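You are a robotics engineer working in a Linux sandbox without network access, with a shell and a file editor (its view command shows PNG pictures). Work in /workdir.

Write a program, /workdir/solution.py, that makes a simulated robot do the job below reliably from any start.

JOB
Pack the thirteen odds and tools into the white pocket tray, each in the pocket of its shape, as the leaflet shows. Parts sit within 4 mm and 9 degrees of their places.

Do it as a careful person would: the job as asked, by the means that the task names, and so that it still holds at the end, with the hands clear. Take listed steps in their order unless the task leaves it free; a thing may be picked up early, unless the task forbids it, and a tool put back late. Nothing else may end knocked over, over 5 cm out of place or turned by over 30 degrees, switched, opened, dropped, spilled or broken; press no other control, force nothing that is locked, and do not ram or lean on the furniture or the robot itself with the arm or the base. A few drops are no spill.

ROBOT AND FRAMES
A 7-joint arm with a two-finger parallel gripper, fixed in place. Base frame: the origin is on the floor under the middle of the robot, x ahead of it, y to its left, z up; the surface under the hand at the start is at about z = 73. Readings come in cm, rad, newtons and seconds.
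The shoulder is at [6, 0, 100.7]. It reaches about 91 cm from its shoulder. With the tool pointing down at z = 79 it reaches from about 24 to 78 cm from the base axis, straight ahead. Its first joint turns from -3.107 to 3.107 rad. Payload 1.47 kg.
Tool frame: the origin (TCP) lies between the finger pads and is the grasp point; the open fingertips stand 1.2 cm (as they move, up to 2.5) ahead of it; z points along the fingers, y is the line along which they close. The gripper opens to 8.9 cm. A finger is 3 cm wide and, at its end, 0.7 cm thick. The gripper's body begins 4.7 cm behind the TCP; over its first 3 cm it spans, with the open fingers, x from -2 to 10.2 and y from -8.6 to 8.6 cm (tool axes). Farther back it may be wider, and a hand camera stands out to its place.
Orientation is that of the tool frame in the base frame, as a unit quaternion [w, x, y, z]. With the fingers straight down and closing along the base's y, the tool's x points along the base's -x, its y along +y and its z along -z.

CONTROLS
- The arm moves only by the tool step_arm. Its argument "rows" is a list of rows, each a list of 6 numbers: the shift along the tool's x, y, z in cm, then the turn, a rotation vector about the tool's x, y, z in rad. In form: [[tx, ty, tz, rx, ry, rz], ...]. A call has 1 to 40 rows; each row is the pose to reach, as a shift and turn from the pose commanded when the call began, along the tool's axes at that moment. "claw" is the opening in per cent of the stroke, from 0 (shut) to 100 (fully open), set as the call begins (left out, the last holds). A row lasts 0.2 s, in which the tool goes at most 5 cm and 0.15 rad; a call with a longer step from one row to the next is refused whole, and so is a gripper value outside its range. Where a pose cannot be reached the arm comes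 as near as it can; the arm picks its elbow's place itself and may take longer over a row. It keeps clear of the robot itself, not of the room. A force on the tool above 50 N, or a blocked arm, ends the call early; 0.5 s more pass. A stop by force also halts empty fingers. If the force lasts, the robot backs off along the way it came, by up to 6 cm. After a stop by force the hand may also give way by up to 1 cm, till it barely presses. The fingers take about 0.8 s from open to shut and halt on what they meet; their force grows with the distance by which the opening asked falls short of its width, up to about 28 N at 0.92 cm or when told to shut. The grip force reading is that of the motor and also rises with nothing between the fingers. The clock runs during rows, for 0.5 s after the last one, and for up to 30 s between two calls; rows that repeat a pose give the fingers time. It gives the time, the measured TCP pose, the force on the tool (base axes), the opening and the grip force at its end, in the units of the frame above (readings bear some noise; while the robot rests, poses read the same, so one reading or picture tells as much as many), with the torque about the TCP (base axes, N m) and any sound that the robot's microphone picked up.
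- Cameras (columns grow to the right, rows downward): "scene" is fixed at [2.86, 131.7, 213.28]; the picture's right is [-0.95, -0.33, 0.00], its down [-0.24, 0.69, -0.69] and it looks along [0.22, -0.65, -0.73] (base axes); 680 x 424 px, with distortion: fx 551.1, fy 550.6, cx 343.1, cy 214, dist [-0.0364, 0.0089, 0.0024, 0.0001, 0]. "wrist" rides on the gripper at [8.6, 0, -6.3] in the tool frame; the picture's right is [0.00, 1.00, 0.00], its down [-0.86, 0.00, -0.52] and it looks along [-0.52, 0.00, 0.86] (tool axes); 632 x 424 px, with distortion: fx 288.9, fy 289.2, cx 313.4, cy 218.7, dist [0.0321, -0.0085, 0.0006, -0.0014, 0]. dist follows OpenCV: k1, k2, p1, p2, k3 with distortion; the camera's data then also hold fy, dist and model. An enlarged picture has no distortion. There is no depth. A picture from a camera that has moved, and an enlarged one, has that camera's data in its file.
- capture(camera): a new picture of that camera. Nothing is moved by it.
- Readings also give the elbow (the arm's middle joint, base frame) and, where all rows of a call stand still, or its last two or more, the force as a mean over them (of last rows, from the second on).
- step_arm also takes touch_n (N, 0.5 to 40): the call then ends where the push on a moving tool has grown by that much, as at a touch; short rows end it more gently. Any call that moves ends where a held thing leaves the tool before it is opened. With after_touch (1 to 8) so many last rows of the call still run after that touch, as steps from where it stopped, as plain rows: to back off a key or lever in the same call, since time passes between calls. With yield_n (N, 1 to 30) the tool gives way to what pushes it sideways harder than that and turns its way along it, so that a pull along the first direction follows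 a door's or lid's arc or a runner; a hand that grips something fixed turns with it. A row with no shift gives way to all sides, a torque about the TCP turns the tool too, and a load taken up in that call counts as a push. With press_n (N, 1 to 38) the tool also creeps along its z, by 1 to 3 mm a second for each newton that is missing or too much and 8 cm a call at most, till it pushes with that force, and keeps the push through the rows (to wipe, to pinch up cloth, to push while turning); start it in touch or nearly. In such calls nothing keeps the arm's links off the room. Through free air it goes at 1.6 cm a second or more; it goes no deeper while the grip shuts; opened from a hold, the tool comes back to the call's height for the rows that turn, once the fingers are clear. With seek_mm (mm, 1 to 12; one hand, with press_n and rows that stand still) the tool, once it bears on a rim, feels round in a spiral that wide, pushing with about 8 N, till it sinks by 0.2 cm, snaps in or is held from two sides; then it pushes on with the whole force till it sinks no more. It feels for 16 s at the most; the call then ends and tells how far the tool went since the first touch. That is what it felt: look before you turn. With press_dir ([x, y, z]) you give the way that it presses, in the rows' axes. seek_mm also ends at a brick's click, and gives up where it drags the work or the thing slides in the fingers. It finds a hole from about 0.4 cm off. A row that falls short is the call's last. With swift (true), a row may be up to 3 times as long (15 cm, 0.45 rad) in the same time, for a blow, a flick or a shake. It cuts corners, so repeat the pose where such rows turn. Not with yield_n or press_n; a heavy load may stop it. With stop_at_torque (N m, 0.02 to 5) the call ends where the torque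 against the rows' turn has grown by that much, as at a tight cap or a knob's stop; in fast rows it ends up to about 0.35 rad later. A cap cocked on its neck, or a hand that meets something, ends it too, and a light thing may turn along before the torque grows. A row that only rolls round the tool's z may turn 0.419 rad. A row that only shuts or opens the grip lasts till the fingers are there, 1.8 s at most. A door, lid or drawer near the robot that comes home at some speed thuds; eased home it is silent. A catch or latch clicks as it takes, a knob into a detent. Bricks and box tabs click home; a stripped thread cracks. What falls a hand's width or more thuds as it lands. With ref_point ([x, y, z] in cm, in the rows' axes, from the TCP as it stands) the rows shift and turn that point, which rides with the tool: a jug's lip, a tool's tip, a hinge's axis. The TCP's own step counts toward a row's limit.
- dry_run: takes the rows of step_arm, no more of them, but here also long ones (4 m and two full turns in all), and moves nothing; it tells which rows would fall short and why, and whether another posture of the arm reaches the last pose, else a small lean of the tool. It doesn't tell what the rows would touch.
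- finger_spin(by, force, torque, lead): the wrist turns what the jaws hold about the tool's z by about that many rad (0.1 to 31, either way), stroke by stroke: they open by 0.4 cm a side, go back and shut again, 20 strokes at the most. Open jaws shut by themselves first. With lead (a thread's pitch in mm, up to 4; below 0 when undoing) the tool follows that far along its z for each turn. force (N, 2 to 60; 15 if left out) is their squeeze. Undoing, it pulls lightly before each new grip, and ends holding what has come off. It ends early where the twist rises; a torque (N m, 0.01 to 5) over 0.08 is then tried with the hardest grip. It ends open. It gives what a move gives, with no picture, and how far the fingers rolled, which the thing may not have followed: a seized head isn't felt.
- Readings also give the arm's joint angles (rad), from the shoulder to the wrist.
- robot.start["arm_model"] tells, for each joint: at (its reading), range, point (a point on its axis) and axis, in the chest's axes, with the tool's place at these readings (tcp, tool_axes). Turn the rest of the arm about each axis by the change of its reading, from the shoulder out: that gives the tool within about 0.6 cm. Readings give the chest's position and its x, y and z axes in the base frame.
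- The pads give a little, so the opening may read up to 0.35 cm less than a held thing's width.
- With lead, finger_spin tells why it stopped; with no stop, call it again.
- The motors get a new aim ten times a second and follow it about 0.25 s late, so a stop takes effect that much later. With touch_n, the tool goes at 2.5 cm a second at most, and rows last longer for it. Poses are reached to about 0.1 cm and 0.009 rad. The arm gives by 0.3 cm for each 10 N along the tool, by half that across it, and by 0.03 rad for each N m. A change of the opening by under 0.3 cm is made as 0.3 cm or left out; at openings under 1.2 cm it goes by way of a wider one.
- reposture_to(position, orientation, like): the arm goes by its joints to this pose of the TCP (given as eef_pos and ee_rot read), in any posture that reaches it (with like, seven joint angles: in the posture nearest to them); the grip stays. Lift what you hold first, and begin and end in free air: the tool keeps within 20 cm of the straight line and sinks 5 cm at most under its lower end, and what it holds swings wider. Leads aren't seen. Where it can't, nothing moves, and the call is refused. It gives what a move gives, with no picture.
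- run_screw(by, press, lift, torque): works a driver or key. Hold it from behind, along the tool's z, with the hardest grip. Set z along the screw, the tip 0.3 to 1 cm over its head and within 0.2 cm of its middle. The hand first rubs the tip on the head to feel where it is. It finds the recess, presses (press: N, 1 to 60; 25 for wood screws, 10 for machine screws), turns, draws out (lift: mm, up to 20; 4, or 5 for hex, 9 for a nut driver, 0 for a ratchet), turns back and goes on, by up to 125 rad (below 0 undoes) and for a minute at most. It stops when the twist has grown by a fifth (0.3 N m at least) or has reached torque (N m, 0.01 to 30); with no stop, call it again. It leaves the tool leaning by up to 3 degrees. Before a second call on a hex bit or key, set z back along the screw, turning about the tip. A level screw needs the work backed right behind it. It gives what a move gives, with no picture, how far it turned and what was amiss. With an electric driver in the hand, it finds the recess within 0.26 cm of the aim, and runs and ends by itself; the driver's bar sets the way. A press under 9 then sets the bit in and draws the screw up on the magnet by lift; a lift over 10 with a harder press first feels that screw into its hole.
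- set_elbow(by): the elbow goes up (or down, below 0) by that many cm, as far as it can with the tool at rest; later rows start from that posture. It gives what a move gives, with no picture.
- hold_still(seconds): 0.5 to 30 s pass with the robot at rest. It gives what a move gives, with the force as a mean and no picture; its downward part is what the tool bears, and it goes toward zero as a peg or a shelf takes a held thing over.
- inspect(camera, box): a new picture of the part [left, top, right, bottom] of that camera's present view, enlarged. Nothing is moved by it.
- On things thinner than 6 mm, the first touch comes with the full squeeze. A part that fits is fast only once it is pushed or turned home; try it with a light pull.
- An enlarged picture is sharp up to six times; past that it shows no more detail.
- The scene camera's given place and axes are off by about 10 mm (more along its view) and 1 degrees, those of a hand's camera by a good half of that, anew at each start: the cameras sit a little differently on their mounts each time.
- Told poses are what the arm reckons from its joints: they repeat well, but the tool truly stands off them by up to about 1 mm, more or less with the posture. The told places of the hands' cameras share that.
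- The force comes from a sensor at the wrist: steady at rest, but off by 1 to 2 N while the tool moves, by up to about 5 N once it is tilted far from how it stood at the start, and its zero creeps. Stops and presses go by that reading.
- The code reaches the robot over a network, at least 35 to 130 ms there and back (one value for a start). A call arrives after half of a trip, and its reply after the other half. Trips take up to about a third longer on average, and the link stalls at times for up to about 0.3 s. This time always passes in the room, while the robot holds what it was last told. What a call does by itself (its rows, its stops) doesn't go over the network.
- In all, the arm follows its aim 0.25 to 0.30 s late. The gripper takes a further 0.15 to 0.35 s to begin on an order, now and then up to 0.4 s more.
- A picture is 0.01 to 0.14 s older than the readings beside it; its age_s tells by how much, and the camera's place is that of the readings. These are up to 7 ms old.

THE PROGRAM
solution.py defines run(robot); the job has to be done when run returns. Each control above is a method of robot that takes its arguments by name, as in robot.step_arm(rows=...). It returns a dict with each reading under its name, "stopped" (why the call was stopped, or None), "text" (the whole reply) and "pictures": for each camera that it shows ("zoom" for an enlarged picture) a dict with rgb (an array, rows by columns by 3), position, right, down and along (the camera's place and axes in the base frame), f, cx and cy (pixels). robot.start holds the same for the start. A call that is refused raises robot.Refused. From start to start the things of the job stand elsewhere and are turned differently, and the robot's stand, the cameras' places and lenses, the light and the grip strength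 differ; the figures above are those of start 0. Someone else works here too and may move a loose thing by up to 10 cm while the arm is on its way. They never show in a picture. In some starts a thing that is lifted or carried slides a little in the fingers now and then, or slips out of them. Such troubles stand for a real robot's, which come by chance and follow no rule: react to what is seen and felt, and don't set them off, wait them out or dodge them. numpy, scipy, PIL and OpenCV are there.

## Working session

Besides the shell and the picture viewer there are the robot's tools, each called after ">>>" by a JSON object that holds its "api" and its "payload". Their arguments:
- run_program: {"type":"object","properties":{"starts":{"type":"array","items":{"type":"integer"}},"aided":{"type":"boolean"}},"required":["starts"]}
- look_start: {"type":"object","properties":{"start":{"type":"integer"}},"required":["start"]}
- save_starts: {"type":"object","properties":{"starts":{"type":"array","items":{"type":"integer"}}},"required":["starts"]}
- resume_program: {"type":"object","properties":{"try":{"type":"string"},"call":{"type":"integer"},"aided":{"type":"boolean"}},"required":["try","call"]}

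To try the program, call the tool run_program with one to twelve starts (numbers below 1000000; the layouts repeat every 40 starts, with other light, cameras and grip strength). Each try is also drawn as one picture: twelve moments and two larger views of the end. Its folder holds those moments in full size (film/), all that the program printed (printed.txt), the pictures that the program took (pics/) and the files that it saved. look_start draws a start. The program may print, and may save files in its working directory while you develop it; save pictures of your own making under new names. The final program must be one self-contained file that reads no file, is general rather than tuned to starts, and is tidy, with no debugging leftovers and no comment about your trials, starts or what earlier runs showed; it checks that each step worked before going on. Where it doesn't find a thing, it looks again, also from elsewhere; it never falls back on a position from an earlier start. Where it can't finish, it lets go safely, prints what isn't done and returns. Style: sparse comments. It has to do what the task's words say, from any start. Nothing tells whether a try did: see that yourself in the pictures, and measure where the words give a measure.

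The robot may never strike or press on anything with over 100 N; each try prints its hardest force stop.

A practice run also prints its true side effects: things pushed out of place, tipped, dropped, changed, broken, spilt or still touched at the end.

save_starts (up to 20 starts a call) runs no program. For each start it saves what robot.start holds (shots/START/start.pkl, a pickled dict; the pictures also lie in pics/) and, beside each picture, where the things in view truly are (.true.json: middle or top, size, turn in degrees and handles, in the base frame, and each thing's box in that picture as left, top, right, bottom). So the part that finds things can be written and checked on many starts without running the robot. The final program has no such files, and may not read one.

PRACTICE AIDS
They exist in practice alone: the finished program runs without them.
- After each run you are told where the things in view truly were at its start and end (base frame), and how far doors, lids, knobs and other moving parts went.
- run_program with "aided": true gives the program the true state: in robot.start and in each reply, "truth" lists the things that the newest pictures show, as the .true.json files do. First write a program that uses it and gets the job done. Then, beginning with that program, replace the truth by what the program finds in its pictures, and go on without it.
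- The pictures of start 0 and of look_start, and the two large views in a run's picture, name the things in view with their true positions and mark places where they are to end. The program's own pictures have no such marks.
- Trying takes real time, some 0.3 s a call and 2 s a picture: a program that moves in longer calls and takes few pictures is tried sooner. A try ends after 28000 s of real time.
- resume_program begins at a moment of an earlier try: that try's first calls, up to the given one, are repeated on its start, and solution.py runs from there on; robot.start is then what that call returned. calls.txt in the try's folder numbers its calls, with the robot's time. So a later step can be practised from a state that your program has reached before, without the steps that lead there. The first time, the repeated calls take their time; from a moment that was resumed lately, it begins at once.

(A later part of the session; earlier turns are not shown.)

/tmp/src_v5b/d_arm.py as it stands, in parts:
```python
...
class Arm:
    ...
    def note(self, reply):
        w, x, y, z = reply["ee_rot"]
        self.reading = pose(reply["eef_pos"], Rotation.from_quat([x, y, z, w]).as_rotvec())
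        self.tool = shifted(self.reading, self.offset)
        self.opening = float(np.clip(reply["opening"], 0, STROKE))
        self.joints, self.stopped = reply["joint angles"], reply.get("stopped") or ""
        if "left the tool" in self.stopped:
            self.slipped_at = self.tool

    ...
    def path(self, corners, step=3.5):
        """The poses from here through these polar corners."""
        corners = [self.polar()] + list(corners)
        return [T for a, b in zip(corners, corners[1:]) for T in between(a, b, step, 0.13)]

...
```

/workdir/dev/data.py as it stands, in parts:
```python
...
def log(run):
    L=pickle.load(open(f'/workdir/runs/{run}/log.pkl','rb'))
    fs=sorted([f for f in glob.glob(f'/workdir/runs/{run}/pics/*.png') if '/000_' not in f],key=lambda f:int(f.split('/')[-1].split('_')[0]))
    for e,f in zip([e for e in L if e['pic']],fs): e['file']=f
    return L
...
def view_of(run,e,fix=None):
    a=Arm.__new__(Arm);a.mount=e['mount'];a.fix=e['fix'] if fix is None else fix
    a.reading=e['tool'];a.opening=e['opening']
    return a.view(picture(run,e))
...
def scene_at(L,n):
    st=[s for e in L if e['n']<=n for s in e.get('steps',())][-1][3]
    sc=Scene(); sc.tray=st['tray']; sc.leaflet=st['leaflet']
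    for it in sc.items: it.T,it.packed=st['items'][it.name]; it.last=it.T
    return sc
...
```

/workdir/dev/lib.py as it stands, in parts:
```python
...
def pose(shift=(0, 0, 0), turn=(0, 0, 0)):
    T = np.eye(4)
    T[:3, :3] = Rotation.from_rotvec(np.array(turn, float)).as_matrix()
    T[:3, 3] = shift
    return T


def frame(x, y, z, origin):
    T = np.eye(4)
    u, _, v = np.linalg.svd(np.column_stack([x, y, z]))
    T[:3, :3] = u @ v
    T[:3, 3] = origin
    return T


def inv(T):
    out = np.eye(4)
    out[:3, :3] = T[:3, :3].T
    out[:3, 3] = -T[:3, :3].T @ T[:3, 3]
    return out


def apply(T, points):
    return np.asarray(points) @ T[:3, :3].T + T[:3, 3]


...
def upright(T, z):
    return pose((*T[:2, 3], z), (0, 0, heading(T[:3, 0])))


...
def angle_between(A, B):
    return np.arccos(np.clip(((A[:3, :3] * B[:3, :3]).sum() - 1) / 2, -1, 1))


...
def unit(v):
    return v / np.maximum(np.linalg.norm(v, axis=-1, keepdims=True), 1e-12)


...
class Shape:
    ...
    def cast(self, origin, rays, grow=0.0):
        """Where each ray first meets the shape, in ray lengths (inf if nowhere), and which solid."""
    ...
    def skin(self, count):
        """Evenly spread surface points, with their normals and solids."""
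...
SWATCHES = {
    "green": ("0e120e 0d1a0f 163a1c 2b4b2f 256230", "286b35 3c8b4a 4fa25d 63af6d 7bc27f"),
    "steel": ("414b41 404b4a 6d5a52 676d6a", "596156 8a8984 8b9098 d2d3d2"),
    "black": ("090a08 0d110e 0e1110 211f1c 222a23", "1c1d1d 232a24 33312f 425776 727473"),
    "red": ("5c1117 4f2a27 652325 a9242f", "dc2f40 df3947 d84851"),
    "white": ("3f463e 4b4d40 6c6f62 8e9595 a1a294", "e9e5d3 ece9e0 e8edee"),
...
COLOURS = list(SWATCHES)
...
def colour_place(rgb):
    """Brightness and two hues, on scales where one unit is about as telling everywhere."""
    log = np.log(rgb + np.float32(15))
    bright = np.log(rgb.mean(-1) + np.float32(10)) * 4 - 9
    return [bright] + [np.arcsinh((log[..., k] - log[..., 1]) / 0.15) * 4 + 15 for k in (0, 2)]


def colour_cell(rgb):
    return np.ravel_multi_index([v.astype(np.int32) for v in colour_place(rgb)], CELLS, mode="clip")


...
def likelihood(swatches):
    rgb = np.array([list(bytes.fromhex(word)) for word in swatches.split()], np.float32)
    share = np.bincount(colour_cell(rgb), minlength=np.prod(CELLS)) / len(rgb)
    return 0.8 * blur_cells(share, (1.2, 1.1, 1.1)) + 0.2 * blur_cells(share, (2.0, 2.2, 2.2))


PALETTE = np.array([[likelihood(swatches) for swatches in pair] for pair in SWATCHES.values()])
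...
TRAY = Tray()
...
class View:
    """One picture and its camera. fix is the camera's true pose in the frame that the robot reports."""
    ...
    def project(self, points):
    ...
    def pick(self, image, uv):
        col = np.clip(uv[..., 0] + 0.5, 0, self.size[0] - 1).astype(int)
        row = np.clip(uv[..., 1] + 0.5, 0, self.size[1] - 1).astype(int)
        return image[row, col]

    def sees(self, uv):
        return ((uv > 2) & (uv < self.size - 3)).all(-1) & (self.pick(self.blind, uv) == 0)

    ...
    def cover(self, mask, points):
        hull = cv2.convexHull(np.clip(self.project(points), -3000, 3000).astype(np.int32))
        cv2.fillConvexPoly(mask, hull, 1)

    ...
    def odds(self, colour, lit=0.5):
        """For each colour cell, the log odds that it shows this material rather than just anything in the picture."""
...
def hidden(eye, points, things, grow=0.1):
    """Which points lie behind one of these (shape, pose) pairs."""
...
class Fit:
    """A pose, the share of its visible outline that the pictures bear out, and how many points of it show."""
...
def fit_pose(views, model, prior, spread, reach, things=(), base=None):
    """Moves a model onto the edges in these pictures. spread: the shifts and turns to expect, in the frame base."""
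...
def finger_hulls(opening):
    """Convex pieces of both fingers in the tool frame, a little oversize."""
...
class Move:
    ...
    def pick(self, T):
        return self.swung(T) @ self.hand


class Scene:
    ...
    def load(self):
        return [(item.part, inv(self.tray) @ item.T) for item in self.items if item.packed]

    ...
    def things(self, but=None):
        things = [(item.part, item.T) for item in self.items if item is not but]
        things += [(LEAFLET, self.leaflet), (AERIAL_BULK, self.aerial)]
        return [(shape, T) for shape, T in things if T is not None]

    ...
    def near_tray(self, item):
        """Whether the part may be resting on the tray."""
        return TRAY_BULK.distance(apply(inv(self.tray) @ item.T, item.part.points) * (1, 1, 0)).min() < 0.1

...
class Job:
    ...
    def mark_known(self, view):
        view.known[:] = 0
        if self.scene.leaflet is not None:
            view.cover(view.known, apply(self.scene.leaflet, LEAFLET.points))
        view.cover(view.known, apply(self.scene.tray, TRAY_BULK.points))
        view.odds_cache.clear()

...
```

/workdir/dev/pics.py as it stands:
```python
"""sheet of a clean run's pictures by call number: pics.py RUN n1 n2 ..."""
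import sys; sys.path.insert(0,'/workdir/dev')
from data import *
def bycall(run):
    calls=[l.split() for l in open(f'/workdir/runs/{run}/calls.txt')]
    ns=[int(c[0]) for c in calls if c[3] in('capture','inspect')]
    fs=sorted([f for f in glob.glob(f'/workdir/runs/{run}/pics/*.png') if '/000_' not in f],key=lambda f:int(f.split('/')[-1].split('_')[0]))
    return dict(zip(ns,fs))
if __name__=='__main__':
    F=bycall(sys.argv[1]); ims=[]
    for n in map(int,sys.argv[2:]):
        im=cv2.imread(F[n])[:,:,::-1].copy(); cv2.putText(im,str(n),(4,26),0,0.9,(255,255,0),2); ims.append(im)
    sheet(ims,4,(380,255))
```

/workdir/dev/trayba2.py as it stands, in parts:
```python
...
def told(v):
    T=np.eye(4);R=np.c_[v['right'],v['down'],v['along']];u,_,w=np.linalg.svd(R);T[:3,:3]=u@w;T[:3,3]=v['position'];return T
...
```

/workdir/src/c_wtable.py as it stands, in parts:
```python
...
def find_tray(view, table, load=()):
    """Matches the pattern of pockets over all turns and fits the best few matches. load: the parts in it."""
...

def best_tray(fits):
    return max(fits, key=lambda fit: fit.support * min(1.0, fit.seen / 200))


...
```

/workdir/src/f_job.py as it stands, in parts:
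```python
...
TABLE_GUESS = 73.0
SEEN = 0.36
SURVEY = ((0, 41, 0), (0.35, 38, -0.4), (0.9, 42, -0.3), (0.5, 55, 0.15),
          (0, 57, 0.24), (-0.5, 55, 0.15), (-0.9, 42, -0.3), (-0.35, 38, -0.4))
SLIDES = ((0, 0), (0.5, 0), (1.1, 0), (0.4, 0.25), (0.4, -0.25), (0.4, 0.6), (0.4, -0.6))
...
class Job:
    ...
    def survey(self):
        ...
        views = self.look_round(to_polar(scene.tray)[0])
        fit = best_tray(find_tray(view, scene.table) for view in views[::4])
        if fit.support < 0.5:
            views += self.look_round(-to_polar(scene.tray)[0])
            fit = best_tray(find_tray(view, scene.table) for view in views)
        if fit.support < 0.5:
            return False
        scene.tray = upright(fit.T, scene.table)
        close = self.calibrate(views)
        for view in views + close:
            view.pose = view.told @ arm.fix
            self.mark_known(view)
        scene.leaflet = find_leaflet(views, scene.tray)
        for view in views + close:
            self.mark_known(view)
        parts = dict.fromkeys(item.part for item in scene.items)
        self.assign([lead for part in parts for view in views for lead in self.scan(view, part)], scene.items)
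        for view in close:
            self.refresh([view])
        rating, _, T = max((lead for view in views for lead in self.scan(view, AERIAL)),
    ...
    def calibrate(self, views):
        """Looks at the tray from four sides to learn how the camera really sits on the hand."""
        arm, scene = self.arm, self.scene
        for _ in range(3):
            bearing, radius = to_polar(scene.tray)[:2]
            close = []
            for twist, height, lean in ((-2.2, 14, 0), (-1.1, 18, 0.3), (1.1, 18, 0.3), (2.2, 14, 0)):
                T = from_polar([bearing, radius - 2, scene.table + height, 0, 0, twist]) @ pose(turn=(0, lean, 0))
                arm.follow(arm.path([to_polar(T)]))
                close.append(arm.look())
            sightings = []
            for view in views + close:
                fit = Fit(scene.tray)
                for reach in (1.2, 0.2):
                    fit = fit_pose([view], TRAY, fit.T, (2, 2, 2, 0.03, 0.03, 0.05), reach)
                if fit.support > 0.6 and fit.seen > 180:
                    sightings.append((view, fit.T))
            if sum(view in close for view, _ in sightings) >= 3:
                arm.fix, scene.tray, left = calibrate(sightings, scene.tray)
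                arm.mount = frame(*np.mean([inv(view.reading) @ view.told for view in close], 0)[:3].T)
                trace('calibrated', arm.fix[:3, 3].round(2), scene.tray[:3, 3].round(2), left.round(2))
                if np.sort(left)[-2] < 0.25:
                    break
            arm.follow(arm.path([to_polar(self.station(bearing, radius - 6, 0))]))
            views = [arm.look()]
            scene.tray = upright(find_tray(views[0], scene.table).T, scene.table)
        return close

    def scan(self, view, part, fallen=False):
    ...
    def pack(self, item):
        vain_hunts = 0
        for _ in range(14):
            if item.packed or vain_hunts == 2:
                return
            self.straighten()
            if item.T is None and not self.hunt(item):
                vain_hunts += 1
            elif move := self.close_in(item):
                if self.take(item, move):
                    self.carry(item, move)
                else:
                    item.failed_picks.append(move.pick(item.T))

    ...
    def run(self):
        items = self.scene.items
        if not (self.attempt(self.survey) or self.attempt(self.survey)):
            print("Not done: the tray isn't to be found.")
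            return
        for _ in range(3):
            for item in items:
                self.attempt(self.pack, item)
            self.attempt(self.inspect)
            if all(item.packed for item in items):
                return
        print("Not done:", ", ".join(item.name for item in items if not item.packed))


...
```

```bash
cd /workdir && cat dev/ed.py && python - <<'EOF'
import sys; sys.path.insert(0,'dev')
import re
p='src/f_job.py'; s=open(p).read()
def sub(a,b):
    global s
    assert s.count(a)==1,(s.count(a),a)
    s=s.replace(a,b)
sub('''SEEN = 0.36
''','''SEEN = 0.36
PATIENCE = 2400
''')
sub('''        close = self.calibrate(views)
''','''        close = self.calibrate(views)
        if not close:
            return False
''')
sub('''        """Looks at the tray from four sides to learn how the camera really sits on the hand."""
        arm, scene = self.arm, self.scene
        for _ in range(3):
''','''        """Learns how the camera really sits on the hand from four views of the tray; returns them if it did."""
        arm, scene = self.arm, self.scene
        for tolerance in (0.25, 0.25, 0.35, 0.5):
''')
sub('''            sightings = []
            for view in views + close:
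                fit = Fit(scene.tray)
                for reach in (1.2, 0.2):
                    fit = fit_pose([view], TRAY, fit.T, (2, 2, 2, 0.03, 0.03, 0.05), reach)
                if fit.support > 0.6 and fit.seen > 180:
                    sightings.append((view, fit.T))
''','''            fits = [(view, tray_near(view, scene.tray)) for view in views + close]
            sightings = [(view, fit.T) for view, fit in fits if fit.support > 0.6 and fit.seen > 180]
''')
sub('''                if np.sort(left)[-2] < 0.25:
                    break
''','''                if np.sort(left)[-2] < tolerance:
                    return close
''')
sub('''            scene.tray = upright(find_tray(views[0], scene.table).T, scene.table)
        return close
''','''            scene.tray = upright(find_tray(views[0], scene.table).T, scene.table)
''')
sub('''            if item.packed or vain_hunts == 2:
''','''            if item.packed or vain_hunts == 2 or self.arm.clock > PATIENCE:
''')
sub('''            if all(item.packed for item in items):
                return
        print("Not done:", ", ".join(item.name for item in items if not item.packed))
''','''            if all(item.packed for item in items) or self.arm.clock > PATIENCE:
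                break
        if left := [item.name for item in items if not item.packed]:
            print("Not done:", ", ".join(left))
''')
sub('''            print("Not done: the tray isn't to be found.")
''','''            print("Not done: the tray can't be made out, so nothing is packed.")
''')
open(p,'w').write(s)
p='src/d_arm.py'; s=open(p).read()
sub('''        self.joints, self.stopped = reply["joint angles"], reply.get("stopped") or ""
''','''        self.joints, self.clock, self.stopped = reply["joint angles"], reply["clock"], reply.get("stopped") or ""
''')
open(p,'w').write(s)
p='src/c_wtable.py'; s=open(p).read()
sub('''def best_tray(fits):
''','''def tray_near(view, T):
    """Fits the tray, which seems to lie a few centimetres off this pose while the camera's own isn't known."""
    spread = (2, 2, 2, 0.03, 0.03, 0.05)
    fit = fit_pose([view], TRAY, fit_pose([view], TRAY, T, spread, 1.2).T, spread, 0.2)
    if fit.support < 0.8:
        other = fit_pose([view], TRAY, find_tray(view, T[2, 3]).T, spread, 0.2)
        if np.linalg.norm((other.T - T)[:3, 3]) < 6 and angle_between(other.T, T) < 0.2:
            return best_tray([fit, other])
    return fit


def best_tray(fits):
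''')
open(p,'w').write(s)
EOF
./build.sh; grep -n "clock" runs/038_start141/printed.txt | head -3; python - <<'EOF'
import pickle
L=pickle.load(open('/workdir/runs/038_start141/log.pkl','rb'))
ks={}
for e in L:
    ks.setdefault(e.get('name') or e.get('call'),set()).add('clock' in e['out'])
print(ks); print(L[5].keys())
EOF
grep -h calibrated runs/0{2,3}*/trace.txt | cut -c1-200 | tail -70
```

```text
def sub(f,a,b,n=1):
    f='/workdir/src/'+f.removesuffix('.py')+'.py' if '/' not in f else f
    s=open(f).read(); assert a in s,(f,a); open(f,'w').write(s.replace(a,b) if n==0 else s.replace(a,b,n))
def between(f,a,b,new):
    f='/workdir/src/'+f.removesuffix('.py')+'.py' if '/' not in f else f
    s=open(f).read(); i=s.index(a); j=s.index(b,i) if b else len(s); open(f,'w').write(s[:i]+new+s[j:])
{'step_arm': {True}, 'set_elbow': {True}, 'capture': {False}, 'dry_run': {False}, 'inspect': {False}}
dict_keys(['n', 'call', 'kw', 'rows', 'out', 'pic', 'tool', 'aim', 'opening', 'fix', 'mount'])
26 calibrated [0.14 0.11 0.6 ] [44.68 26.3  72.96] [0.09 0.04 0.07 0.11 0.06 0.08 0.04 0.04 0.06 0.07 0.06 0.08]
26 calibrated [0.14 0.11 0.59] [44.69 26.3  72.97] [0.09 0.04 0.06 0.12 0.04 0.08 0.05 0.04 0.05 0.08 0.06 0.07]
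26 calibrated [0.15 0.11 0.6 ] [44.68 26.3  72.96] [0.09 0.04 0.06 0.11 0.07 0.08 0.05 0.04 0.05 0.07 0.07 0.08]
26 calibrated [ 0.15  0.08 -0.15] [44.63 -3.52 72.9 ] [0.06 0.03 0.05 0.13 0.03 0.04 0.03 0.03 0.05 0.08]
26 calibrated [0.15 0.11 0.6 ] [44.68 26.3  72.96] [0.08 0.03 0.05 0.13 0.06 0.1  0.04 0.04 0.05 0.07 0.06 0.07]
26 calibrated [ 0.06 -0.03 -0.38] [45.12 24.78 73.04] [0.03 0.03 0.05 0.03 0.04 0.06 0.04 0.06 0.03 0.03 0.06]
26 calibrated [ 0.    0.09 -0.53] [54.13 24.49 73.07] [0.04 0.04 0.04 0.05 0.05 0.05 0.03 0.08 0.04 0.03 0.05 0.05]
26 calibrated [ 0.17  0.09 -0.13] [44.62 -3.51 72.89] [0.05 0.01 0.05 0.13 0.02 0.04 0.04 0.04 0.04 0.07]
26 calibrated [-0.33  0.13 -0.62] [50.48 35.08 72.95] [0.03 0.04 0.05 0.06 0.05 0.04 0.07 0.06 0.02 0.03 0.03 0.02]
26 calibrated [ 0.2   0.34 -1.52] [50.93 27.41 72.99] [0.04 0.04 0.04 0.04 0.02 0.04 0.05 0.05 0.03]
26 calibrated [ 0.15 -0.07 -0.29] [47.99 25.06 72.97] [0.06 0.02 0.03 0.04 0.06 0.07 0.05 0.02 0.02 0.03 0.03 0.03]
26 calibrated [ 0.03 -0.2  -0.15] [46.67 -4.44 73.01] [0.04 0.04 0.06 0.15 0.06 0.05 0.05 0.03 0.06 0.05]
26 calibrated [-0.43 -0.27 -0.94] [54.09 38.65 72.94] [0.04 0.11 0.08 0.06 0.03 0.05 0.07 0.02 0.02 0.02 0.04]
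26 calibrated [-0.5  -0.29 -0.49] [52.74 34.39 72.95] [0.02 0.03 0.05 0.04 0.03 0.03 0.05 0.04 0.03 0.03 0.04 0.03]
26 calibrated [-0.84 -0.29  1.09] [47.49 22.43 72.97] [0.03 0.03 0.02 0.03 0.04 0.03 0.01 0.03 0.02 0.03]
26 calibrated [-0.86 -0.28  1.1 ] [47.49 22.42 72.98] [0.1  0.05 0.06 0.1  0.07 0.06 0.03 0.04 0.05]
26 calibrated [-0.48 -0.14  0.79] [ 44.79 -10.64  72.95] [0.03 0.02 0.08 0.08 0.05 0.02 0.06 0.02 0.05 0.05]
26 calibrated [ 0.08  0.17 -0.41] [54.53 32.21 72.95] [0.03 0.07 0.08 0.07 0.06 0.03 0.11 0.07 0.09 0.03 0.07 0.08]
26 calibrated [ 0.32 -0.3   1.73] [51.74 22.54 72.93] [0.07 0.02 0.05 0.06 0.05 0.03 0.06 0.04 0.04 0.05]
26 calibrated [0.17 0.32 0.21] [48.01 33.73 73.06] [0.03 0.04 0.04 0.03 0.03 0.04 0.03 0.03 0.05 0.03 0.03 0.03]
26 calibrated [0.5  0.27 1.13] [46.82 -7.86 73.03] [0.05 0.04 0.01 0.03 0.03 0.02 0.04 0.04 0.03 0.04]
26 calibrated [ 0.26 -0.5   0.86] [50.53 34.98 72.95] [0.01 0.05 0.04 0.03 0.03 0.05 0.08 0.04 0.03 0.05 0.05]
26 calibrated [0.22 0.09 0.75] [ 44.7  -10.53  72.97] [0.04 0.02 0.04 0.1  0.04 0.03 0.06 0.03 0.03 0.04]
26 calibrated [-0.18 -0.42 -0.6 ] [52.69 26.09 72.97] [0.02 0.03 0.04 0.06 0.04 0.07 0.03 0.02 0.03 0.02 0.03 0.04]
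26 calibrated [ 0.17  0.04 -0.94] [49.36 30.83 72.98] [0.03 0.04 0.04 0.04 0.03 0.04 0.05 0.02 0.02 0.02 0.04]
26 calibrated [-0.06  0.41 -0.78] [55.83  7.24 73.  ] [0.07 0.02 0.04 0.04 0.04 0.03 0.04 0.04 0.06 0.03 0.05 0.04]
26 calibrated [-0.25 -0.03 -0.63] [41.   41.15 72.97] [0.02 0.03 0.01 0.04 0.02 0.03 0.02 0.06 0.04 0.03 0.07]
26 calibrated [ 0.04 -0.38 -0.75] [48.73 -7.27 73.08] [0.05 0.1  0.13 0.1  0.05 0.04 0.14 0.07 0.13 0.16]
26 calibrated [ 0.17 -0.66  0.57] [ 58.31 -20.15  73.  ] [0.05 0.05 0.07 0.04 0.06 0.04 0.09 0.08 0.04 0.05 0.08 0.02]
26 calibrated [ 0.05 -0.39 -0.77] [48.72 -7.27 73.09] [0.04 0.09 0.12 0.11 0.05 0.05 0.14 0.07 0.14 0.14]
26 calibrated [ 0.32 -0.3   1.73] [51.74 22.55 72.93] [0.08 0.03 0.06 0.06 0.07 0.04 0.05 0.05 0.03 0.06]
26 calibrated [-0.65  0.02  1.15] [47.42 22.48 73.03] [0.05 0.03 0.05 0.05 0.05 0.04 0.02 0.03 0.06 0.05 0.04 0.06]
26 calibrated [ 0.81 -0.23 -0.18] [34.39 37.29 72.97] [0.06 0.04 0.04 0.02 0.09 0.04 0.06 0.04 0.03 0.04 0.03]
26 calibrated [ 0.03  0.31 -0.22] [40.73 25.69 72.95] [0.08 0.07 0.02 0.1  0.03 0.06 0.04 0.02 0.02 0.05]
26 calibrated [ 0.3   0.5  -0.24] [50.19 32.39 72.97] [0.04 0.04 0.05 0.04 0.03 0.04 0.03 0.02 0.05 0.03 0.04 0.03]
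26 calibrated [ 0.01  0.05 -0.9 ] [39.94 38.53 73.01] [0.05 0.05 0.03 0.04 0.02 0.03 0.04 0.03 0.03 0.04 0.03 0.03]
26 calibrated [ 0.36 -0.07 -0.73] [48.1  25.02 72.94] [0.05 0.05 0.04 0.04 0.06 0.06 0.03 0.04 0.05 0.03 0.03 0.04]
```

```bash
cd /workdir && cat > dev/t_cal2.py <<'EOF'
import sys,os,time; sys.path.insert(0,'/workdir/dev')
from pics import *
def V(F,n):
    p=json.load(open(F[n][:-4]+'.json')); p['rgb']=cv2.imread(F[n])[:,:,::-1]
    v=View(p)
    tool=v.told@inv(frame((0,1,0),(-0.856,0,-0.517),(-0.517,0,0.856),(8.6,0,-6.3)))
    for h in finger_hulls(8.9): v.cover(v.blind,apply(tool,h))
    return v
for run in sys.argv[1:]:
    F=bycall(run); ns=[n for n in sorted(F) if n>0][:12]
    A=[V(F,n) for n in ns]; views,close=A[:8],A[8:]
    t=time.time()
    tray=upright(best_tray(find_tray(v,73) for v in views[::4]).T,73)
    fits=[(v,tray_near(v,tray)) for v in A]
    S=[(v,f.T) for v,f in fits if f.support>.6 and f.seen>180]
    fix,T,left=calibrate(S,tray)
    print(run,len(S),sum(v in close for v,_ in S),fix[:3,3].round(2),T[:3,3].round(2),np.sort(left)[-3:].round(2),' '.join(f'{f.support:.2f}' for _,f in fits),round(time.time()-t,1))
EOF
python dev/t_cal2.py 038_start143 038_start150 $(ls runs | grep -E '^03[56]_')
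```

```text
038_start143 12 4 [1.02 0.21 0.39] [52.77 25.97 72.92] [0.09 0.1  0.1 ] 0.95 0.96 0.98 0.89 0.95 0.89 0.99 0.99 0.96 0.97 0.97 0.97 2.3
038_start150 12 4 [ 0.36 -0.07 -0.73] [48.1  25.02 72.93] [0.05 0.06 0.06] 0.98 0.97 0.95 0.86 0.93 0.96 0.97 0.93 0.98 0.97 0.98 0.97 1.3
035_start204 12 4 [-0.47 -0.01 -1.91] [52.71 34.48 73.  ] [0.04 0.06 0.06] 0.99 0.99 1.00 0.99 0.96 0.92 0.99 0.99 0.99 0.97 0.99 0.98 2.1
035_start205 12 4 [-0.03  0.25  0.41] [52.03 26.19 73.01] [0.04 0.04 0.05] 0.96 0.95 0.99 0.97 0.98 0.96 0.99 0.98 0.96 0.98 0.99 0.98 1.3
035_start206 12 4 [ 0.19 -0.18  0.  ] [34.91 38.24 73.05] [0.06 0.07 0.07] 0.98 0.95 0.99 0.99 0.98 0.98 0.94 0.98 0.97 0.98 0.98 0.98 1.3
035_start208 12 4 [ 0.19 -0.12  1.06] [43.41 35.01 73.  ] [0.05 0.06 0.07] 0.98 0.95 0.99 0.99 0.98 0.99 0.99 0.97 0.98 0.99 0.99 0.98 1.7
035_start209 12 4 [0.03 0.16 0.07] [43.53 35.16 72.97] [0.05 0.05 0.05] 0.96 0.94 0.99 0.98 0.97 0.98 0.99 0.93 0.98 0.98 0.98 0.98 1.3
035_start211 12 4 [-0.66  0.01  1.19] [47.41 22.48 72.99] [0.06 0.06 0.07] 0.98 0.97 0.92 0.82 0.97 0.95 0.98 0.95 0.97 0.97 0.99 0.97 1.3
036_start213 12 4 [ 0.05  0.08 -0.98] [49.05 23.37 72.96] [0.05 0.05 0.06] 0.98 0.97 0.96 0.94 0.96 0.88 0.97 0.96 0.97 0.95 0.98 0.96 1.2
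036_start214 12 4 [-0.11  0.38  0.56] [50.12 32.33 73.  ] [0.04 0.05 0.06] 0.96 0.99 0.99 0.97 0.98 0.98 0.99 0.99 0.98 0.99 0.98 0.98 1.3
036_start216 12 4 [-0.16  0.21  1.13] [42.29 31.96 72.97] [0.05 0.05 0.07] 0.99 0.99 0.97 0.92 0.98 0.99 0.98 0.99 0.98 0.98 0.99 0.97 1.3
036_start223 12 4 [ 0.44  0.35 -0.15] [52.81 26.11 73.  ] [0.05 0.05 0.06] 0.97 0.97 0.99 0.95 0.98 0.98 0.99 0.99 0.96 0.98 0.98 0.98 1.3
036_start226 12 4 [0.21 0.52 0.57] [50.52 20.88 72.96] [0.05 0.05 0.07] 0.99 0.98 0.99 0.99 0.99 0.88 0.97 0.99 0.96 0.98 0.99 0.97 1.3
036_start236 12 4 [ 0.31  0.2  -0.21] [54.03 24.37 72.98] [0.06 0.07 0.08] 0.95 0.96 0.91 0.94 0.97 0.98 0.98 0.99 0.96 0.98 0.98 0.98 1.3
```

```bash
cd /workdir && cat dev/palette.py | head -60; python dev/t_150.py; grep -n "FUSE_HOLDER = \|CHARGER = " -A8 src/b_parts.py
```

```text
from data import *
from scipy.cluster.vq import kmeans2
px={(c,l):[] for c in COLOURS for l in (0,1)}
rng=np.random.default_rng(0)
def take(w,P,T,others,n):
    pts,nor,sol=P.skin(3000); eye=apply(inv(T),w.eye)
    ok=(((eye-pts)*nor).sum(1)>0)
    pts,nor,sol=pts[ok],nor[ok],sol[ok]
    ok=rng.random(len(pts))<(unit(eye-pts)*nor).sum(1)
    pts,sol,lit=pts[ok],sol[ok],(nor[ok]@T[2,:3]>.55)
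    W=apply(T,pts);uv=w.project(W);ok=w.sees(uv)&~hidden(w.eye,W,others,.3)
    m=max(.08,.8*np.linalg.norm(eye)/w.f)
    col=np.append(P.colours,-1)
    for d in ([0,0,0],[m,0,0],[-m,0,0],[0,m,0],[0,-m,0]):
        t,k=P.cast(eye,pts+np.array(d)@w.pose[:3,:3].T@T[:3,:3]-eye); ok&=np.isfinite(t)&(col[k]==col[sol])
    rgb=w.pick(w.smooth,uv[ok]);sol=sol[ok];lit=lit[ok]
    for k in set(sol):
      for l in (0,1):
        r=rgb[(sol==k)&(lit==l)]; px[COLOURS[P.colours[k]],l].append(r[rng.permutation(len(r))[:n]])
def refine(w,P,T):
    return T
for s in S8:
    W,tr=views008(s); th=[(NAMES[t['name']],tpose(t)) for t in tr if t['name'] in NAMES]
    for w in W:
        for P,T in th: take(w,P,refine(w,P,T),[o for o in th if o[1] is not T],25)
for w,t in zooms0(): take(w,NAMES[t['name']],refine(w,NAMES[t['name']],tpose(t)),[],40)
out={};sw=[]
for c in COLOURS:
  out[c]=[];row=np.zeros((30,11*60,3),np.uint8)
  for l in (0,1):
    X=np.vstack(px[c,l])
    if len(X)<60: X=np.vstack(px[c,1-l])*(.5,1.8)[l]
    X=np.clip(X,0,255);F=np.column_stack(colour_place(X)).astype(float)
    best=min((kmeans2(F,5,minit='++',seed=i) for i in range(5)),key=lambda r:((F-r[0][r[1]])**2).sum())
    cs=[(np.median(X[best[1]==k],0),(best[1]==k).mean()) for k in range(5) if (best[1]==k).mean()>.05]
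    cs.sort(key=lambda a:a[0].sum())
    out[c].append(' '.join('%02x%02x%02x'%tuple(a.round().astype(int)) for a,_ in cs))
    print(c,l,len(X),np.round([b for _,b in cs],2))
    for i,(a,b) in enumerate(cs): row[:,60*(i+6*l):60*(i+6*l)+58]=a[::-1]
  sw.append(row)
cv2.imwrite('dev/a.png',np.vstack(sw))
import re
src=open('src/b_colours.py').read()
txt='SWATCHES = {\n'+''.join(f'    "{c}": ("{v[0]}", "{v[1]}"),\n' for c,v in out.items())+'}\nCOLOURS'
open('src/b_colours.py','w').write(re.sub(r'SWATCHES = .*?\nCOLOURS',txt,src,count=1,flags=re.S))
195 0.7437161599293065 272 [0.74, 0.74, 0.74, 0.53]
  rgb [231.205 219.487 188.383] [-1.9, -1.5, -1.3]
197 0.24389709614625554 289 [0.24, 0.25, 0.25, 0.19]
  rgb [181.372 170.614 144.602] [-2.5, -2.6, -2.7]
212 0.3160952268158743 288 [0.32, 0.32, 0.31, 0.23]
  rgb [171.536 161.436 136.857] [-2.3, -2.4, -2.5]
78:FUSE_HOLDER = Part("block", [("white", block(5.6, 2.4, 0, 2.38, 0.12)), ("brick", block(3.2, 1.2, 2.38, 2.4))],
79-                   (-2.8, 2.8, -1.2, 1.2, 0, 2.4), 1.2, inlay=(block(2, 0.4, 2.4, 2.4), block(3, 1.8, 2.4, 2.4)))
80-TIMER = Part("drum", [("orange", lathe([(0, 2.37), (0.22, 2.59), (2.21, 2.59), (2.42, 2.38)])),
81-                      ("white", drum(2.24, 2.42, 2.44)), ("black", drum(0.78, 2.44, 3.1, 0.08, sides=24))],
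82-             (-2.6, 2.6, -2.6, 2.6, 0, 2.3), 1.1,
83-             marks=(ring(1.8, 2.44, 12), ring(1.8, 2.44, 60)), repeats=12)
84-BUZZER = Part("drum", [("black", drum(2.0, 0, 1.92)), ("steel", drum(1.65, 1.92, 2.15))],
85-              (-2, 2, -2, 2, 0, 1.9), 1.0, inlay=(ring(1.0, 2.15, 12), ring(1.85, 1.92, 12)))
86:CHARGER = Part("block", [("white", block(4.8, 3.6, 0, 2.8, 0.3)), ("black", block(1.3, 0.6, 2.8, 2.81))],
87-               (-2.4, 2.4, -1.8, 1.8, 0.2, 2.6), 1.2,
88-               marks=(box(-0.3, 0.3, 0.1, 0.15, 2.81, 2.81), box(-1.3, 1.3, -0.5, 0.5, 2.8, 2.8)), repeats=1,
89-               inlay=(block(0.6, 0.2, 2.8, 2.8), block(2.6, 1.6, 2.8, 2.8)))
90-TRANSFORMER = Part("block", [("iron", block(3.96, 2.96, 0, 3.14)),
91-                             ("yellow", cut(block(2.56, 2.97, 2, 3.6, 0.38), 3.14, 4))],
92-                   (-2, 2, -1.5, 1.5, 0, 3.0), 1.3)
93-BOTTLE = Part("block", [("wine", block(4.17, 2.17, 0, 5.02, 0.25)), ("gold", drum(0.8, 5.02, 6.8, 0.08, sides=24))],
94-              (-2.1, 2.1, -1.1, 1.1, 0.2, 4.8), 1.6)
```

```bash
cd /workdir && cat dev/log_tail.py | head -70; ls runs | grep -E '^0(2[0-9]|3[0-9])_' | while read r; do [ -f runs/$r/log.pkl ] && echo -n "$r "; done
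```

```text
LOG = []
_look = Arm.look


class _Spy:
    def __init__(self, robot):
        self.r = robot; self.start = robot.start; self.Refused = robot.Refused; self.n = 0; self.truth = robot.start.get('truth')

    def __getattr__(self, name):
        def call(**kw):
            self.n += 1
            out = getattr(self.r, name)(**kw)
            self.truth = out.get('truth', self.truth)
            e = dict(n=self.n, call=name, kw={k: v for k, v in kw.items() if k != 'rows'}, rows=len(kw.get('rows', ())),
                     out={k: v for k, v in out.items() if k != 'pictures'},
                     pic={c: {k: v for k, v in p.items() if k != 'rgb'} for c, p in out.get('pictures', {}).items()})
            LOG.append(e)
            return out
        return call


def _dump():
    import pickle
    pickle.dump(LOG, open('log.pkl', 'wb'))


def _look2(self, box=None):
    v = _look(self, box)
    LOG[-1].update(tool=self.reading, aim=self.aim, opening=self.opening, fix=self.fix, mount=self.mount)
    return v


Arm.look = _look2
020_start28 021_start28 022_start28 023_start19 023_start28 023_start31 023_start36 024_start19 024_start20 024_start29 024_start30 024_start33 024_start39 026_start44 028_start91 031_start91 032_start62 032_start64 032_start65 032_start72 032_start74 033_start100 033_start102 033_start103 033_start107 033_start115 033_start117 033_start118 033_start121 034_start118 034_start65 037_start211 038_start130 038_start132 038_start134 038_start141 038_start150 
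```

```bash
cd /workdir && cat > dev/t_pix.py <<'EOF'
from data import *
import os
rng=np.random.default_rng(0)
def take(w,P,T,others,n=30):
    pts,nor,sol=P.skin(1500); eye=apply(inv(T),w.eye)
    ok=(((eye-pts)*nor).sum(1)>0)
    pts,nor,sol=pts[ok],nor[ok],sol[ok]
    ok=rng.random(len(pts))<(unit(eye-pts)*nor).sum(1)
    pts,sol,lit=pts[ok],sol[ok],(nor[ok]@T[2,:3]>.55)
    W=apply(T,pts);uv=w.project(W);ok=w.sees(uv)&~hidden(w.eye,W,others,.3)
    m=max(.12,.8*np.linalg.norm(eye)/w.f)
    col=np.append(P.colours,-1)
    for d in ([0,0,0],[m,0,0],[-m,0,0],[0,m,0],[0,-m,0]):
        t,k=P.cast(eye,pts+np.array(d)@w.pose[:3,:3].T@T[:3,:3]-eye); ok&=np.isfinite(t)&(col[k]==col[sol])
    rgb=w.pick(w.smooth,uv[ok]);sol=col[sol[ok]];lit=lit[ok]
    w.odds(0)
    for k in set(sol):
      for l in (0,1):
        r=rgb[(sol==k)&(lit==l)]
        if len(r)>8:
            r=r[rng.permutation(len(r))[:n]]
            yield COLOURS[k],l,r,w.odds_cache['common'][colour_cell(r)]
out=[];seen=set()
for run in sorted(os.listdir('runs'),reverse=True):
    if not os.path.exists(f'runs/{run}/log.pkl') or int(run[:3])<13 or '_start' not in run: continue
    s=int(run.split('start')[1].split('_')[0])
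    if s in seen or s==143: continue
    try: L=log(run)
    except Exception as x: print(run,x); continue
    k=0
    for e in L[:700]:
        st=[t for t in e.get('steps',()) if t[0]=='refresh']
        if not st or 'tool' not in e or e['call']!='capture': continue
        try:
            sc=scene_at(L,e['n']); w=view_of(run,e)
        except Exception as x: continue
        j=Job.__new__(Job); j.scene=sc; j.mark_known(w)
        for it in sc.items:
            if it.T is None or it.packed or np.linalg.norm((it.T-w.tool)[:2,3])>5 or sc.near_tray(it): continue
            for c,l,r,cm in take(w,it.part,it.T,sc.things(it)): out.append((s,e['n'],it.name,c,l,r,cm)); k+=1
    if k: seen.add(s)
    print(run,k,flush=True)
pickle.dump(out,open('/tmp/pix.pkl','wb'))
EOF
time python dev/t_pix.py 2>&1 | tail -70 | tr '\n' ';'
```

```text
038_start150 73;038_start141 147;038_start134 135;038_start132 136;038_start130 148;037_start211 94;034_start65 4;034_start118 4;033_start121 91;033_start117 88;033_start115 93;033_start107 104;033_start103 94;033_start102 91;033_start100 94;032_start74 93;032_start72 91;032_start64 117;032_start62 111;031_start91 29;026_start44 100;024_start39 82;024_start33 92;024_start30 91;024_start29 106;024_start20 103;024_start19 109;023_start36 29;023_start31 140;023_start28 149;019_start2 35;019_start16 66;017_start9 138;017_start21 177;017_start17 96;016_start3 138;015_start0 37;014_start7 168;014_start26 96;014_start23 122;013_start6 89;013_start5 90;013_start15 91;
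real	0m44.335s
user	1m4.411s
sys	0m0.857s
```

```bash
cd /workdir && cat > dev/t_pix2.py <<'EOF'
from data import *
import collections
D=pickle.load(open('/tmp/pix.pkl','rb'))
def odds(c,l,r,cm,PAL=PALETTE):
    sh=np.clip(l,.04,.96); return np.clip(np.log(np.array([1-sh,sh])@PAL[COLOURS.index(c)][:,colour_cell(r)]/cm+1e-9),-3,3)
if __name__=='__main__':
  G=collections.defaultdict(list)
  for s,n,name,c,l,r,cm in D: G[c,l].append((odds(c,l,r,cm).mean(),odds(c,.5,r,cm).mean(),s,n,name,np.median(r,0)))
  for k in sorted(G):
    g=sorted(G[k],key=lambda x:x[0]); o=np.array([x[0] for x in g])
    print(k,len(g),np.percentile(o,(2,10,25,50)).round(1),' '.join(f"{x[2]}:{x[4].split()[-1][:4]}:{bytes(x[5].astype(np.uint8)).hex()}({x[0]:.1f})" for x in g[:4]))
EOF
python dev/t_pix2.py
```

```text
('black', 0) 111 [0.8 1.4 1.9 2.4] 26:brus:0a0909(0.3) 17:brus:0c0d0e(0.7) 74:buzz:1d1f19(0.8) 5:brus:060604(0.8)
('black', 1) 315 [-0.4  0.4  1.3  2.1] 31:brus:0a0908(-1.1) 36:brus:070707(-0.9) 103:brus:0e0d0c(-0.8) 21:buzz:090808(-0.7)
('blue', 0) 12 [1.5 2.5 2.8 2.9] 21:mark:061228(1.2) 132:mark:193670(2.5) 211:mark:1d355f(2.8) 130:mark:172641(2.8)
('blue', 1) 114 [1.9 2.2 2.5 2.8] 21:mark:12214b(0.6) 31:mark:1e3b7f(1.8) 33:mark:182b5d(1.9) 23:mark:25478f(2.0)
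('brick', 0) 3 [0.  0.1 0.3 0.6] 31:hold:1a0b07(-0.0) 31:hold:1a0b07(0.6) 31:hold:1a0c08(1.9)
('brick', 1) 102 [0.6 1.6 2.  2.7] 28:hold:25110e(-0.7) 17:hold:3c1c19(0.5) 21:hold:331916(0.6) 117:hold:371e1b(0.7)
('can', 0) 60 [-0.1  0.4  0.8  1.1] 20:moto:4e625e(-0.3) 29:moto:2c3129(-0.2) 20:moto:556462(-0.0) 115:moto:282f28(0.3)
('can', 1) 60 [1.2 1.9 2.4 2.7] 19:moto:869098(1.1) 19:moto:9ba5b1(1.1) 6:moto:c9d0db(1.6) 20:moto:c1c6d4(1.6)
('copper', 0) 136 [1.9 2.4 2.8 3. ] 28:batt:231305(0.9) 62:batt:261405(1.2) 117:batt:2e1a0a(1.8) 21:batt:231205(2.0)
('copper', 1) 144 [2.1 2.7 2.9 3. ] 39:batt:944d23(1.9) 134:batt:a24f25(2.0) 117:batt:482411(2.1) 39:batt:944b23(2.2)
('gold', 0) 66 [-0.1  1.9  2.5  2.9] 28:bott:2e2f10(-2.1) 28:bott:2a280d(-0.8) 28:bott:251f09(1.5) 21:bott:241c09(1.6)
('gold', 1) 80 [1.6 1.9 2.4 2.8] 21:bott:3f2e12(1.2) 23:bott:856a2f(1.6) 103:bott:d3ab57(1.6) 23:bott:886d30(1.7)
('green', 0) 114 [1.4 1.8 2.2 2.6] 107:scre:38483c(-3.0) 17:scre:174c29(1.2) 132:scre:0d240f(1.4) 44:scre:0b260d(1.5)
('green', 1) 122 [0.4 1.  1.4 1.9] 107:scre:374a3d(-3.0) 21:scre:1b341e(0.1) 21:scre:224925(0.4) 62:scre:1f4225(0.5)
('iron', 0) 79 [-0.7  1.6  2.   2.5] 9:tran:181511(-1.0) 9:tran:191612(-1.0) 9:tran:191612(-0.5) 9:tran:191712(-0.3)
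('iron', 1) 87 [0.9 1.3 1.9 2.5] 20:tran:5e5e68(0.8) 19:tran:464b52(0.8) 19:tran:373a40(0.9) 23:tran:625f5f(1.0)
('navy', 0) 259 [1.6 2.1 2.5 2.7] 21:capa:0d0e14(-1.0) 29:capa:11131b(1.1) 29:capa:18181e(1.1) 29:capa:16181c(1.2)
('navy', 1) 272 [0.8 1.9 2.5 2.9] 21:capa:1d1f31(-0.2) 21:capa:14141f(-0.1) 21:capa:0e0f19(0.3) 9:capa:141520(0.5)
('orange', 0) 117 [2.1 2.6 2.8 3. ] 21:time:2c1304(1.6) 30:time:351807(2.0) 21:time:361805(2.1) 28:time:311704(2.2)
('orange', 1) 120 [0.8 1.8 2.4 2.9] 21:time:4f220b(-0.0) 28:time:54280d(0.7) 21:time:5b280f(0.8) 17:time:623212(0.9)
('red', 0) 7 [1.2 1.5 1.8 2.2] 20:brus:c63246(1.1) 20:brus:e64056(1.7) 121:brus:b32c37(2.0) 44:brus:561518(2.2)
('red', 1) 91 [0.2 1.  1.6 2.2] 28:brus:8b1b22(0.1) 21:brus:80121c(0.1) 132:brus:76161c(0.2) 28:brus:962229(0.3)
('steel', 0) 5 [-2.6 -1.2  1.4  1.5] 9:capa:0c101c(-3.0) 3:capa:41483e(1.4) 3:capa:3f4339(1.5) 141:capa:323c37(2.4)
('steel', 1) 549 [0.3 1.3 1.8 2.3] 107:scre:3d5043(-3.0) 17:brus:626d79(-1.2) 17:brus:67737e(-1.0) 21:buzz:423f3d(-1.0)
('teal', 0) 129 [1.9 2.4 2.7 3. ] 117:batt:052023(0.4) 117:batt:061d20(0.7) 20:batt:123f45(1.7) 21:batt:061b1a(1.9)
('teal', 1) 14 [0.1 0.8 1.2 1.9] 134:batt:3d6d70(-0.2) 134:batt:3f7f83(0.8) 130:batt:356266(0.9) 134:batt:3d7b80(1.0)
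('white', 0) 263 [-2.1 -0.5  0.3  1.2] 91:char:1c251e(-3.0) 91:char:364435(-2.7) 150:hold:7e745d(-2.4) 91:char:6a5d41(-2.3)
('white', 1) 507 [-2.1 -0.   0.9  1.5] 91:char:ab9068(-3.0) 91:char:293429(-3.0) 91:char:536954(-3.0) 91:char:3f503f(-3.0)
('wine', 0) 70 [0.2 1.1 1.5 2.1] 21:bott:1b0606(-0.2) 28:bott:1d0807(0.2) 21:bott:1e0908(0.3) 5:bott:270808(0.8)
('wine', 1) 79 [0.5 1.2 1.5 2. ] 19:bott:43191c(0.2) 62:bott:766366(0.3) 21:bott:361919(0.7) 21:bott:6f1b20(0.8)
('yellow', 0) 9 [1.7 1.8 2.1 2.5] 23:tran:6b5810(1.6) 23:tran:735f11(1.8) 23:tran:756010(2.1) 5:tran:b99520(2.2)
('yellow', 1) 85 [0.5 1.2 2.1 2.4] 26:tran:6b5517(0.2) 21:tran:745b1a(0.3) 28:tran:65551d(0.6) 19:tran:82732f(0.8)
```

```bash
cd /workdir && cat > dev/t_pix3.py <<'EOF'
from t_pix2 import *
from scipy.cluster.vq import kmeans2
for l in (0,1):
    g=[(odds(c,ll,r,cm).mean(),s,n,name,np.median(r,0),r,cm) for s,n,name,c,ll,r,cm in D if c=='white' and ll==l and s!=91]
    g.sort(key=lambda x:x[0])
    print(l,' '.join(f"{x[1]}:{x[3].split()[-1][:4]}:{bytes(x[4].astype(np.uint8)).hex()}({x[0]:.1f})" for x in g[:26]))
    X=np.vstack([x[5] for x in g]);F=np.column_stack(colour_place(X)).astype(float)
    for K in (7,):
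        best=min((kmeans2(F,K,minit='++',seed=i) for i in range(6)),key=lambda r:((F-r[0][r[1]])**2).sum())
        print([(bytes(np.median(X[best[1]==k],0).astype(np.uint8)).hex(),round((best[1]==k).mean(),2)) for k in range(K)])
def test(side,up):
    PAL=PALETTE.copy(); PAL[COLOURS.index('white')]=[likelihood(side),likelihood(up)]
    for l in (0,1):
        o=np.array([[odds(c,k,r,cm,PAL).mean() for k in (ll,.5)] for s,n,name,c,ll,r,cm in D if c=='white' and ll==l and s!=91])
        print('  ',l,np.percentile(o[:,0],(0,2,5,10,25,50)).round(1),np.percentile(o[:,1],(0,2,5,10,25,50)).round(1))
test(*SWATCHES['white'])
test(SWATCHES['white'][0]+' 7e745d',SWATCHES['white'][1]+' e7dbbc b5aa90')
test(SWATCHES['white'][0]+' 7e745d',SWATCHES['white'][1]+' e7dbbc b5aa90 8c8a80')
EOF
python dev/t_pix3.py
```

```text
0 150:hold:7e745d(-2.4) 150:hold:897f66(-2.3) 150:hold:8b8368(-2.1) 150:hold:7d765e(-1.7) 150:hold:767058(-1.5) 3:hold:a09883(-1.0) 20:hold:9f9f99(-0.9) 9:char:666159(-0.9) 20:hold:a2a29a(-0.8) 9:hold:61594a(-0.8) 103:hold:706a5a(-0.8) 134:hold:928878(-0.8) 31:hold:3f3c30(-0.8) 64:hold:655e4c(-0.7) 29:hold:5e5a4b(-0.7) 9:char:635f57(-0.6) 9:hold:655e4f(-0.6) 5:hold:5a5648(-0.6) 29:hold:706b5a(-0.5) 74:hold:6b6650(-0.5) 103:hold:817b68(-0.5) 20:hold:93948d(-0.5) 21:hold:343229(-0.5) 28:hold:282923(-0.4) 64:hold:5b5645(-0.4) 3:hold:6e6755(-0.4)
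[('3e3c31', np.float64(0.17)), ('8c8f89', np.float64(0.07)), ('4c4e42', np.float64(0.17)), ('8b8574', np.float64(0.13)), ('50554e', np.float64(0.08)), ('5e5a4b', np.float64(0.22)), ('66665a', np.float64(0.17))]
1 150:hold:65775d(-2.2) 132:char:5d584d(-1.9) 132:char:6b655a(-1.8) 132:hold:7d7668(-1.6) 28:hold:5e5b4d(-1.6) 21:hold:5f584f(-1.6) 150:hold:bbb096(-1.5) 100:hold:817a6b(-1.4) 21:hold:5d564e(-1.4) 150:hold:ebdfc0(-1.3) 150:hold:eadec0(-1.3) 150:hold:efe2c3(-1.1) 132:char:726d63(-1.1) 28:hold:5f5e50(-1.0) 150:hold:f9eccd(-0.9) 132:hold:dfd4c0(-0.8) 150:hold:f3e6c7(-0.7) 17:mark:6b716d(-0.6) 39:hold:a19985(-0.5) 132:hold:b9af9d(-0.5) 16:mark:a5a39b(-0.5) 150:hold:fdf0d0(-0.5) 132:hold:8b8374(-0.4) 6:time:888984(-0.3) 150:hold:fdf2d1(-0.3) 5:hold:a29887(-0.3)
[('9e9d94', np.float64(0.14)), ('8f7d53', np.float64(0.02)), ('dad6cb', np.float64(0.25)), ('ded3c0', np.float64(0.16)), ('7d7a6e', np.float64(0.09)), ('afa79a', np.float64(0.2)), ('cad0cf', np.float64(0.14))]
   0 [-2.4 -1.  -0.7 -0.4  0.4  1.3] [-2.8 -1.4 -1.1 -0.8 -0.   0.8]
   1 [-2.2 -1.3 -0.3  0.3  1.   1.5] [-2.1 -0.9 -0.4  0.2  0.7  1.2]
   0 [-1.1 -0.7 -0.4 -0.1  0.5  1.2] [-1.2 -0.9 -0.6 -0.4  0.2  0.8]
   1 [-1.8 -0.4  0.1  0.5  1.   1.4] [-1.8 -0.3  0.   0.3  0.7  1.1]
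   0 [-1.1 -0.7 -0.4 -0.1  0.5  1.3] [-1.1 -0.8 -0.5 -0.3  0.3  0.9]
   1 [-1.8 -0.3  0.2  0.6  1.1  1.5] [-1.8 -0.3  0.1  0.4  0.7  1.1]
```

```bash
cd /workdir && cat >> dev/t_pix3.py <<'EOF'
test("3e3c31 3f463e 4b4d40 5e5a4b 6c6f62 7e745d 8b8574 8e9595","7d7a6e afa79a b5aa90 cad0cf ded3c0 e7dbbc ece9e0 e8edee")
test("3f463e 4b4d40 5e5a4b 6c6f62 857b63 8e9595 a1a294","7d7a6e a5a39b b5aa90 cad0cf e7dbbc e9e5d3 ece9e0 e8edee")
EOF
python dev/t_pix3.py | tail -4; cat dev/t_find.py | head -50; cat dev/t_margin.py | head -40
```

```text
   0 [-1.6 -0.6 -0.2  0.4  0.9  1.6] [-0.9 -0.7 -0.3  0.1  0.6  1.2]
   1 [-1.8 -0.1  0.3  0.7  1.1  1.4] [-1.9 -0.2  0.1  0.3  0.7  1. ]
   0 [-1.2 -0.6 -0.2  0.1  0.8  1.5] [-1.1 -0.6 -0.4 -0.1  0.5  1.1]
   1 [-1.9 -0.1  0.3  0.7  1.1  1.5] [-1.9 -0.3  0.1  0.4  0.8  1.1]
from data import *
import time
res=[];t0=time.time();n=0
for s in S8 if len(sys.argv)<2 else map(int,sys.argv[1:]):
    W,tr=views008(s); th=[(NAMES[t['name']],tpose(t)) for t in tr if t['name'] in NAMES]
    tray=tpose([t for t in tr if 'tray' in t['name']][0])
    things=[(Shape([('white',block(30.8,21.8,0,2.2))]),tray)]
    for vi,w in enumerate(W[:4]):
        w.cover(w.known,apply(tray,things[0][0].points))
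        for P in NAME:
            fits=search(w,P,73,w.on_level([w.centre],73)[0],45,things);n+=1
            truths=[T for Q,T in th if Q is P]
            got=set()
            for f in fits:
                e=[np.linalg.norm(apply(f.T,P.middle)-apply(T,P.middle)) for T in truths];k=int(np.argmin(e))
                dy=wrap(heading(f.T[:3,0])-heading(truths[k][:3,0]),2*PI/P.turns) if P.turns else 0
                ok=e[k]<.5 and abs(dy)<.15
                if ok and k in got: continue
                if ok: got.add(k)
                res.append((s,vi,NAME[P],ok,e[k],dy,f.rating,f.support,*f.colour,f.visible,w.project(apply(f.T,P.middle)).round()))
            for k,T in enumerate(truths):
                vis=w.sees(w.project(apply(T,P.surface[0]))).mean()
                if k not in got and vis>.8: print('missed',s,vi,NAME[P],round(vis,2),w.project(apply(T,P.middle)).round(),round(judge(w,P,fit_pose(w,P,T,(1,1,.05,.01,.01,.3),.3),w.blind).rating,2))
print((time.time()-t0)/n)
for nm in NAME.values():
    good=np.array([r[4:12] for r in res if r[2]==nm and r[3] and r[11]>.8]);bad=sorted([r for r in res if r[2]==nm and not r[3] and r[11]>.7],key=lambda r:-r[6])
    print(nm,len(good),'err',np.percentile(good[:,0],[50,100]),'rating',np.percentile(good[:,2],[0,10,50]),'sup',np.percentile(good[:,3],[0,50]),'odds',np.percentile(good[:,6],[0,50]))
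    for r in bad[:3]: print('     ',r[:2],np.array(r[4:12]),r[12])
import sys,os; sys.path.insert(0,'/workdir/dev')
from data import *
import collections
D=collections.defaultdict(list)
for r in sorted(map(os.path.basename,sum((glob.glob(f'/workdir/runs/{p}*') for p in sys.argv[1:]),[]))):
    L=pickle.load(open(f'/workdir/runs/{r}/log.pkl','rb'));cur=None
    for e in L:
        for t in e.get('trace',()):
            if t[0]=='move': cur=t[1]
            if t[0]=='sight' and t[1]==cur and t[2]:
                P=ITEM[cur];ts=[x for x in e['out'].get('truth') or () if NAMES.get(x['name']) is P and x['tilt']<5 and x['foot_top_z'][0]<73.2]
                st=[s for s in e.get('steps',()) if s[0]=='refresh']
                if st and st[0][2]['items'][cur][0] is not None and any(np.linalg.norm(x['centre']-apply(st[0][2]['items'][cur][0],P.middle))<.6 for x in ts): D[NAME[P]].append((t[2][0],r[1:3]+'_'+r.split('start')[1],e['n']))
for k,v in D.items(): print(k,len(v),'median',np.median([x[0] for x in v]).round(2),*[f'{a}({b}:{c})' for a,b,c in sorted(v)[:4]])
```

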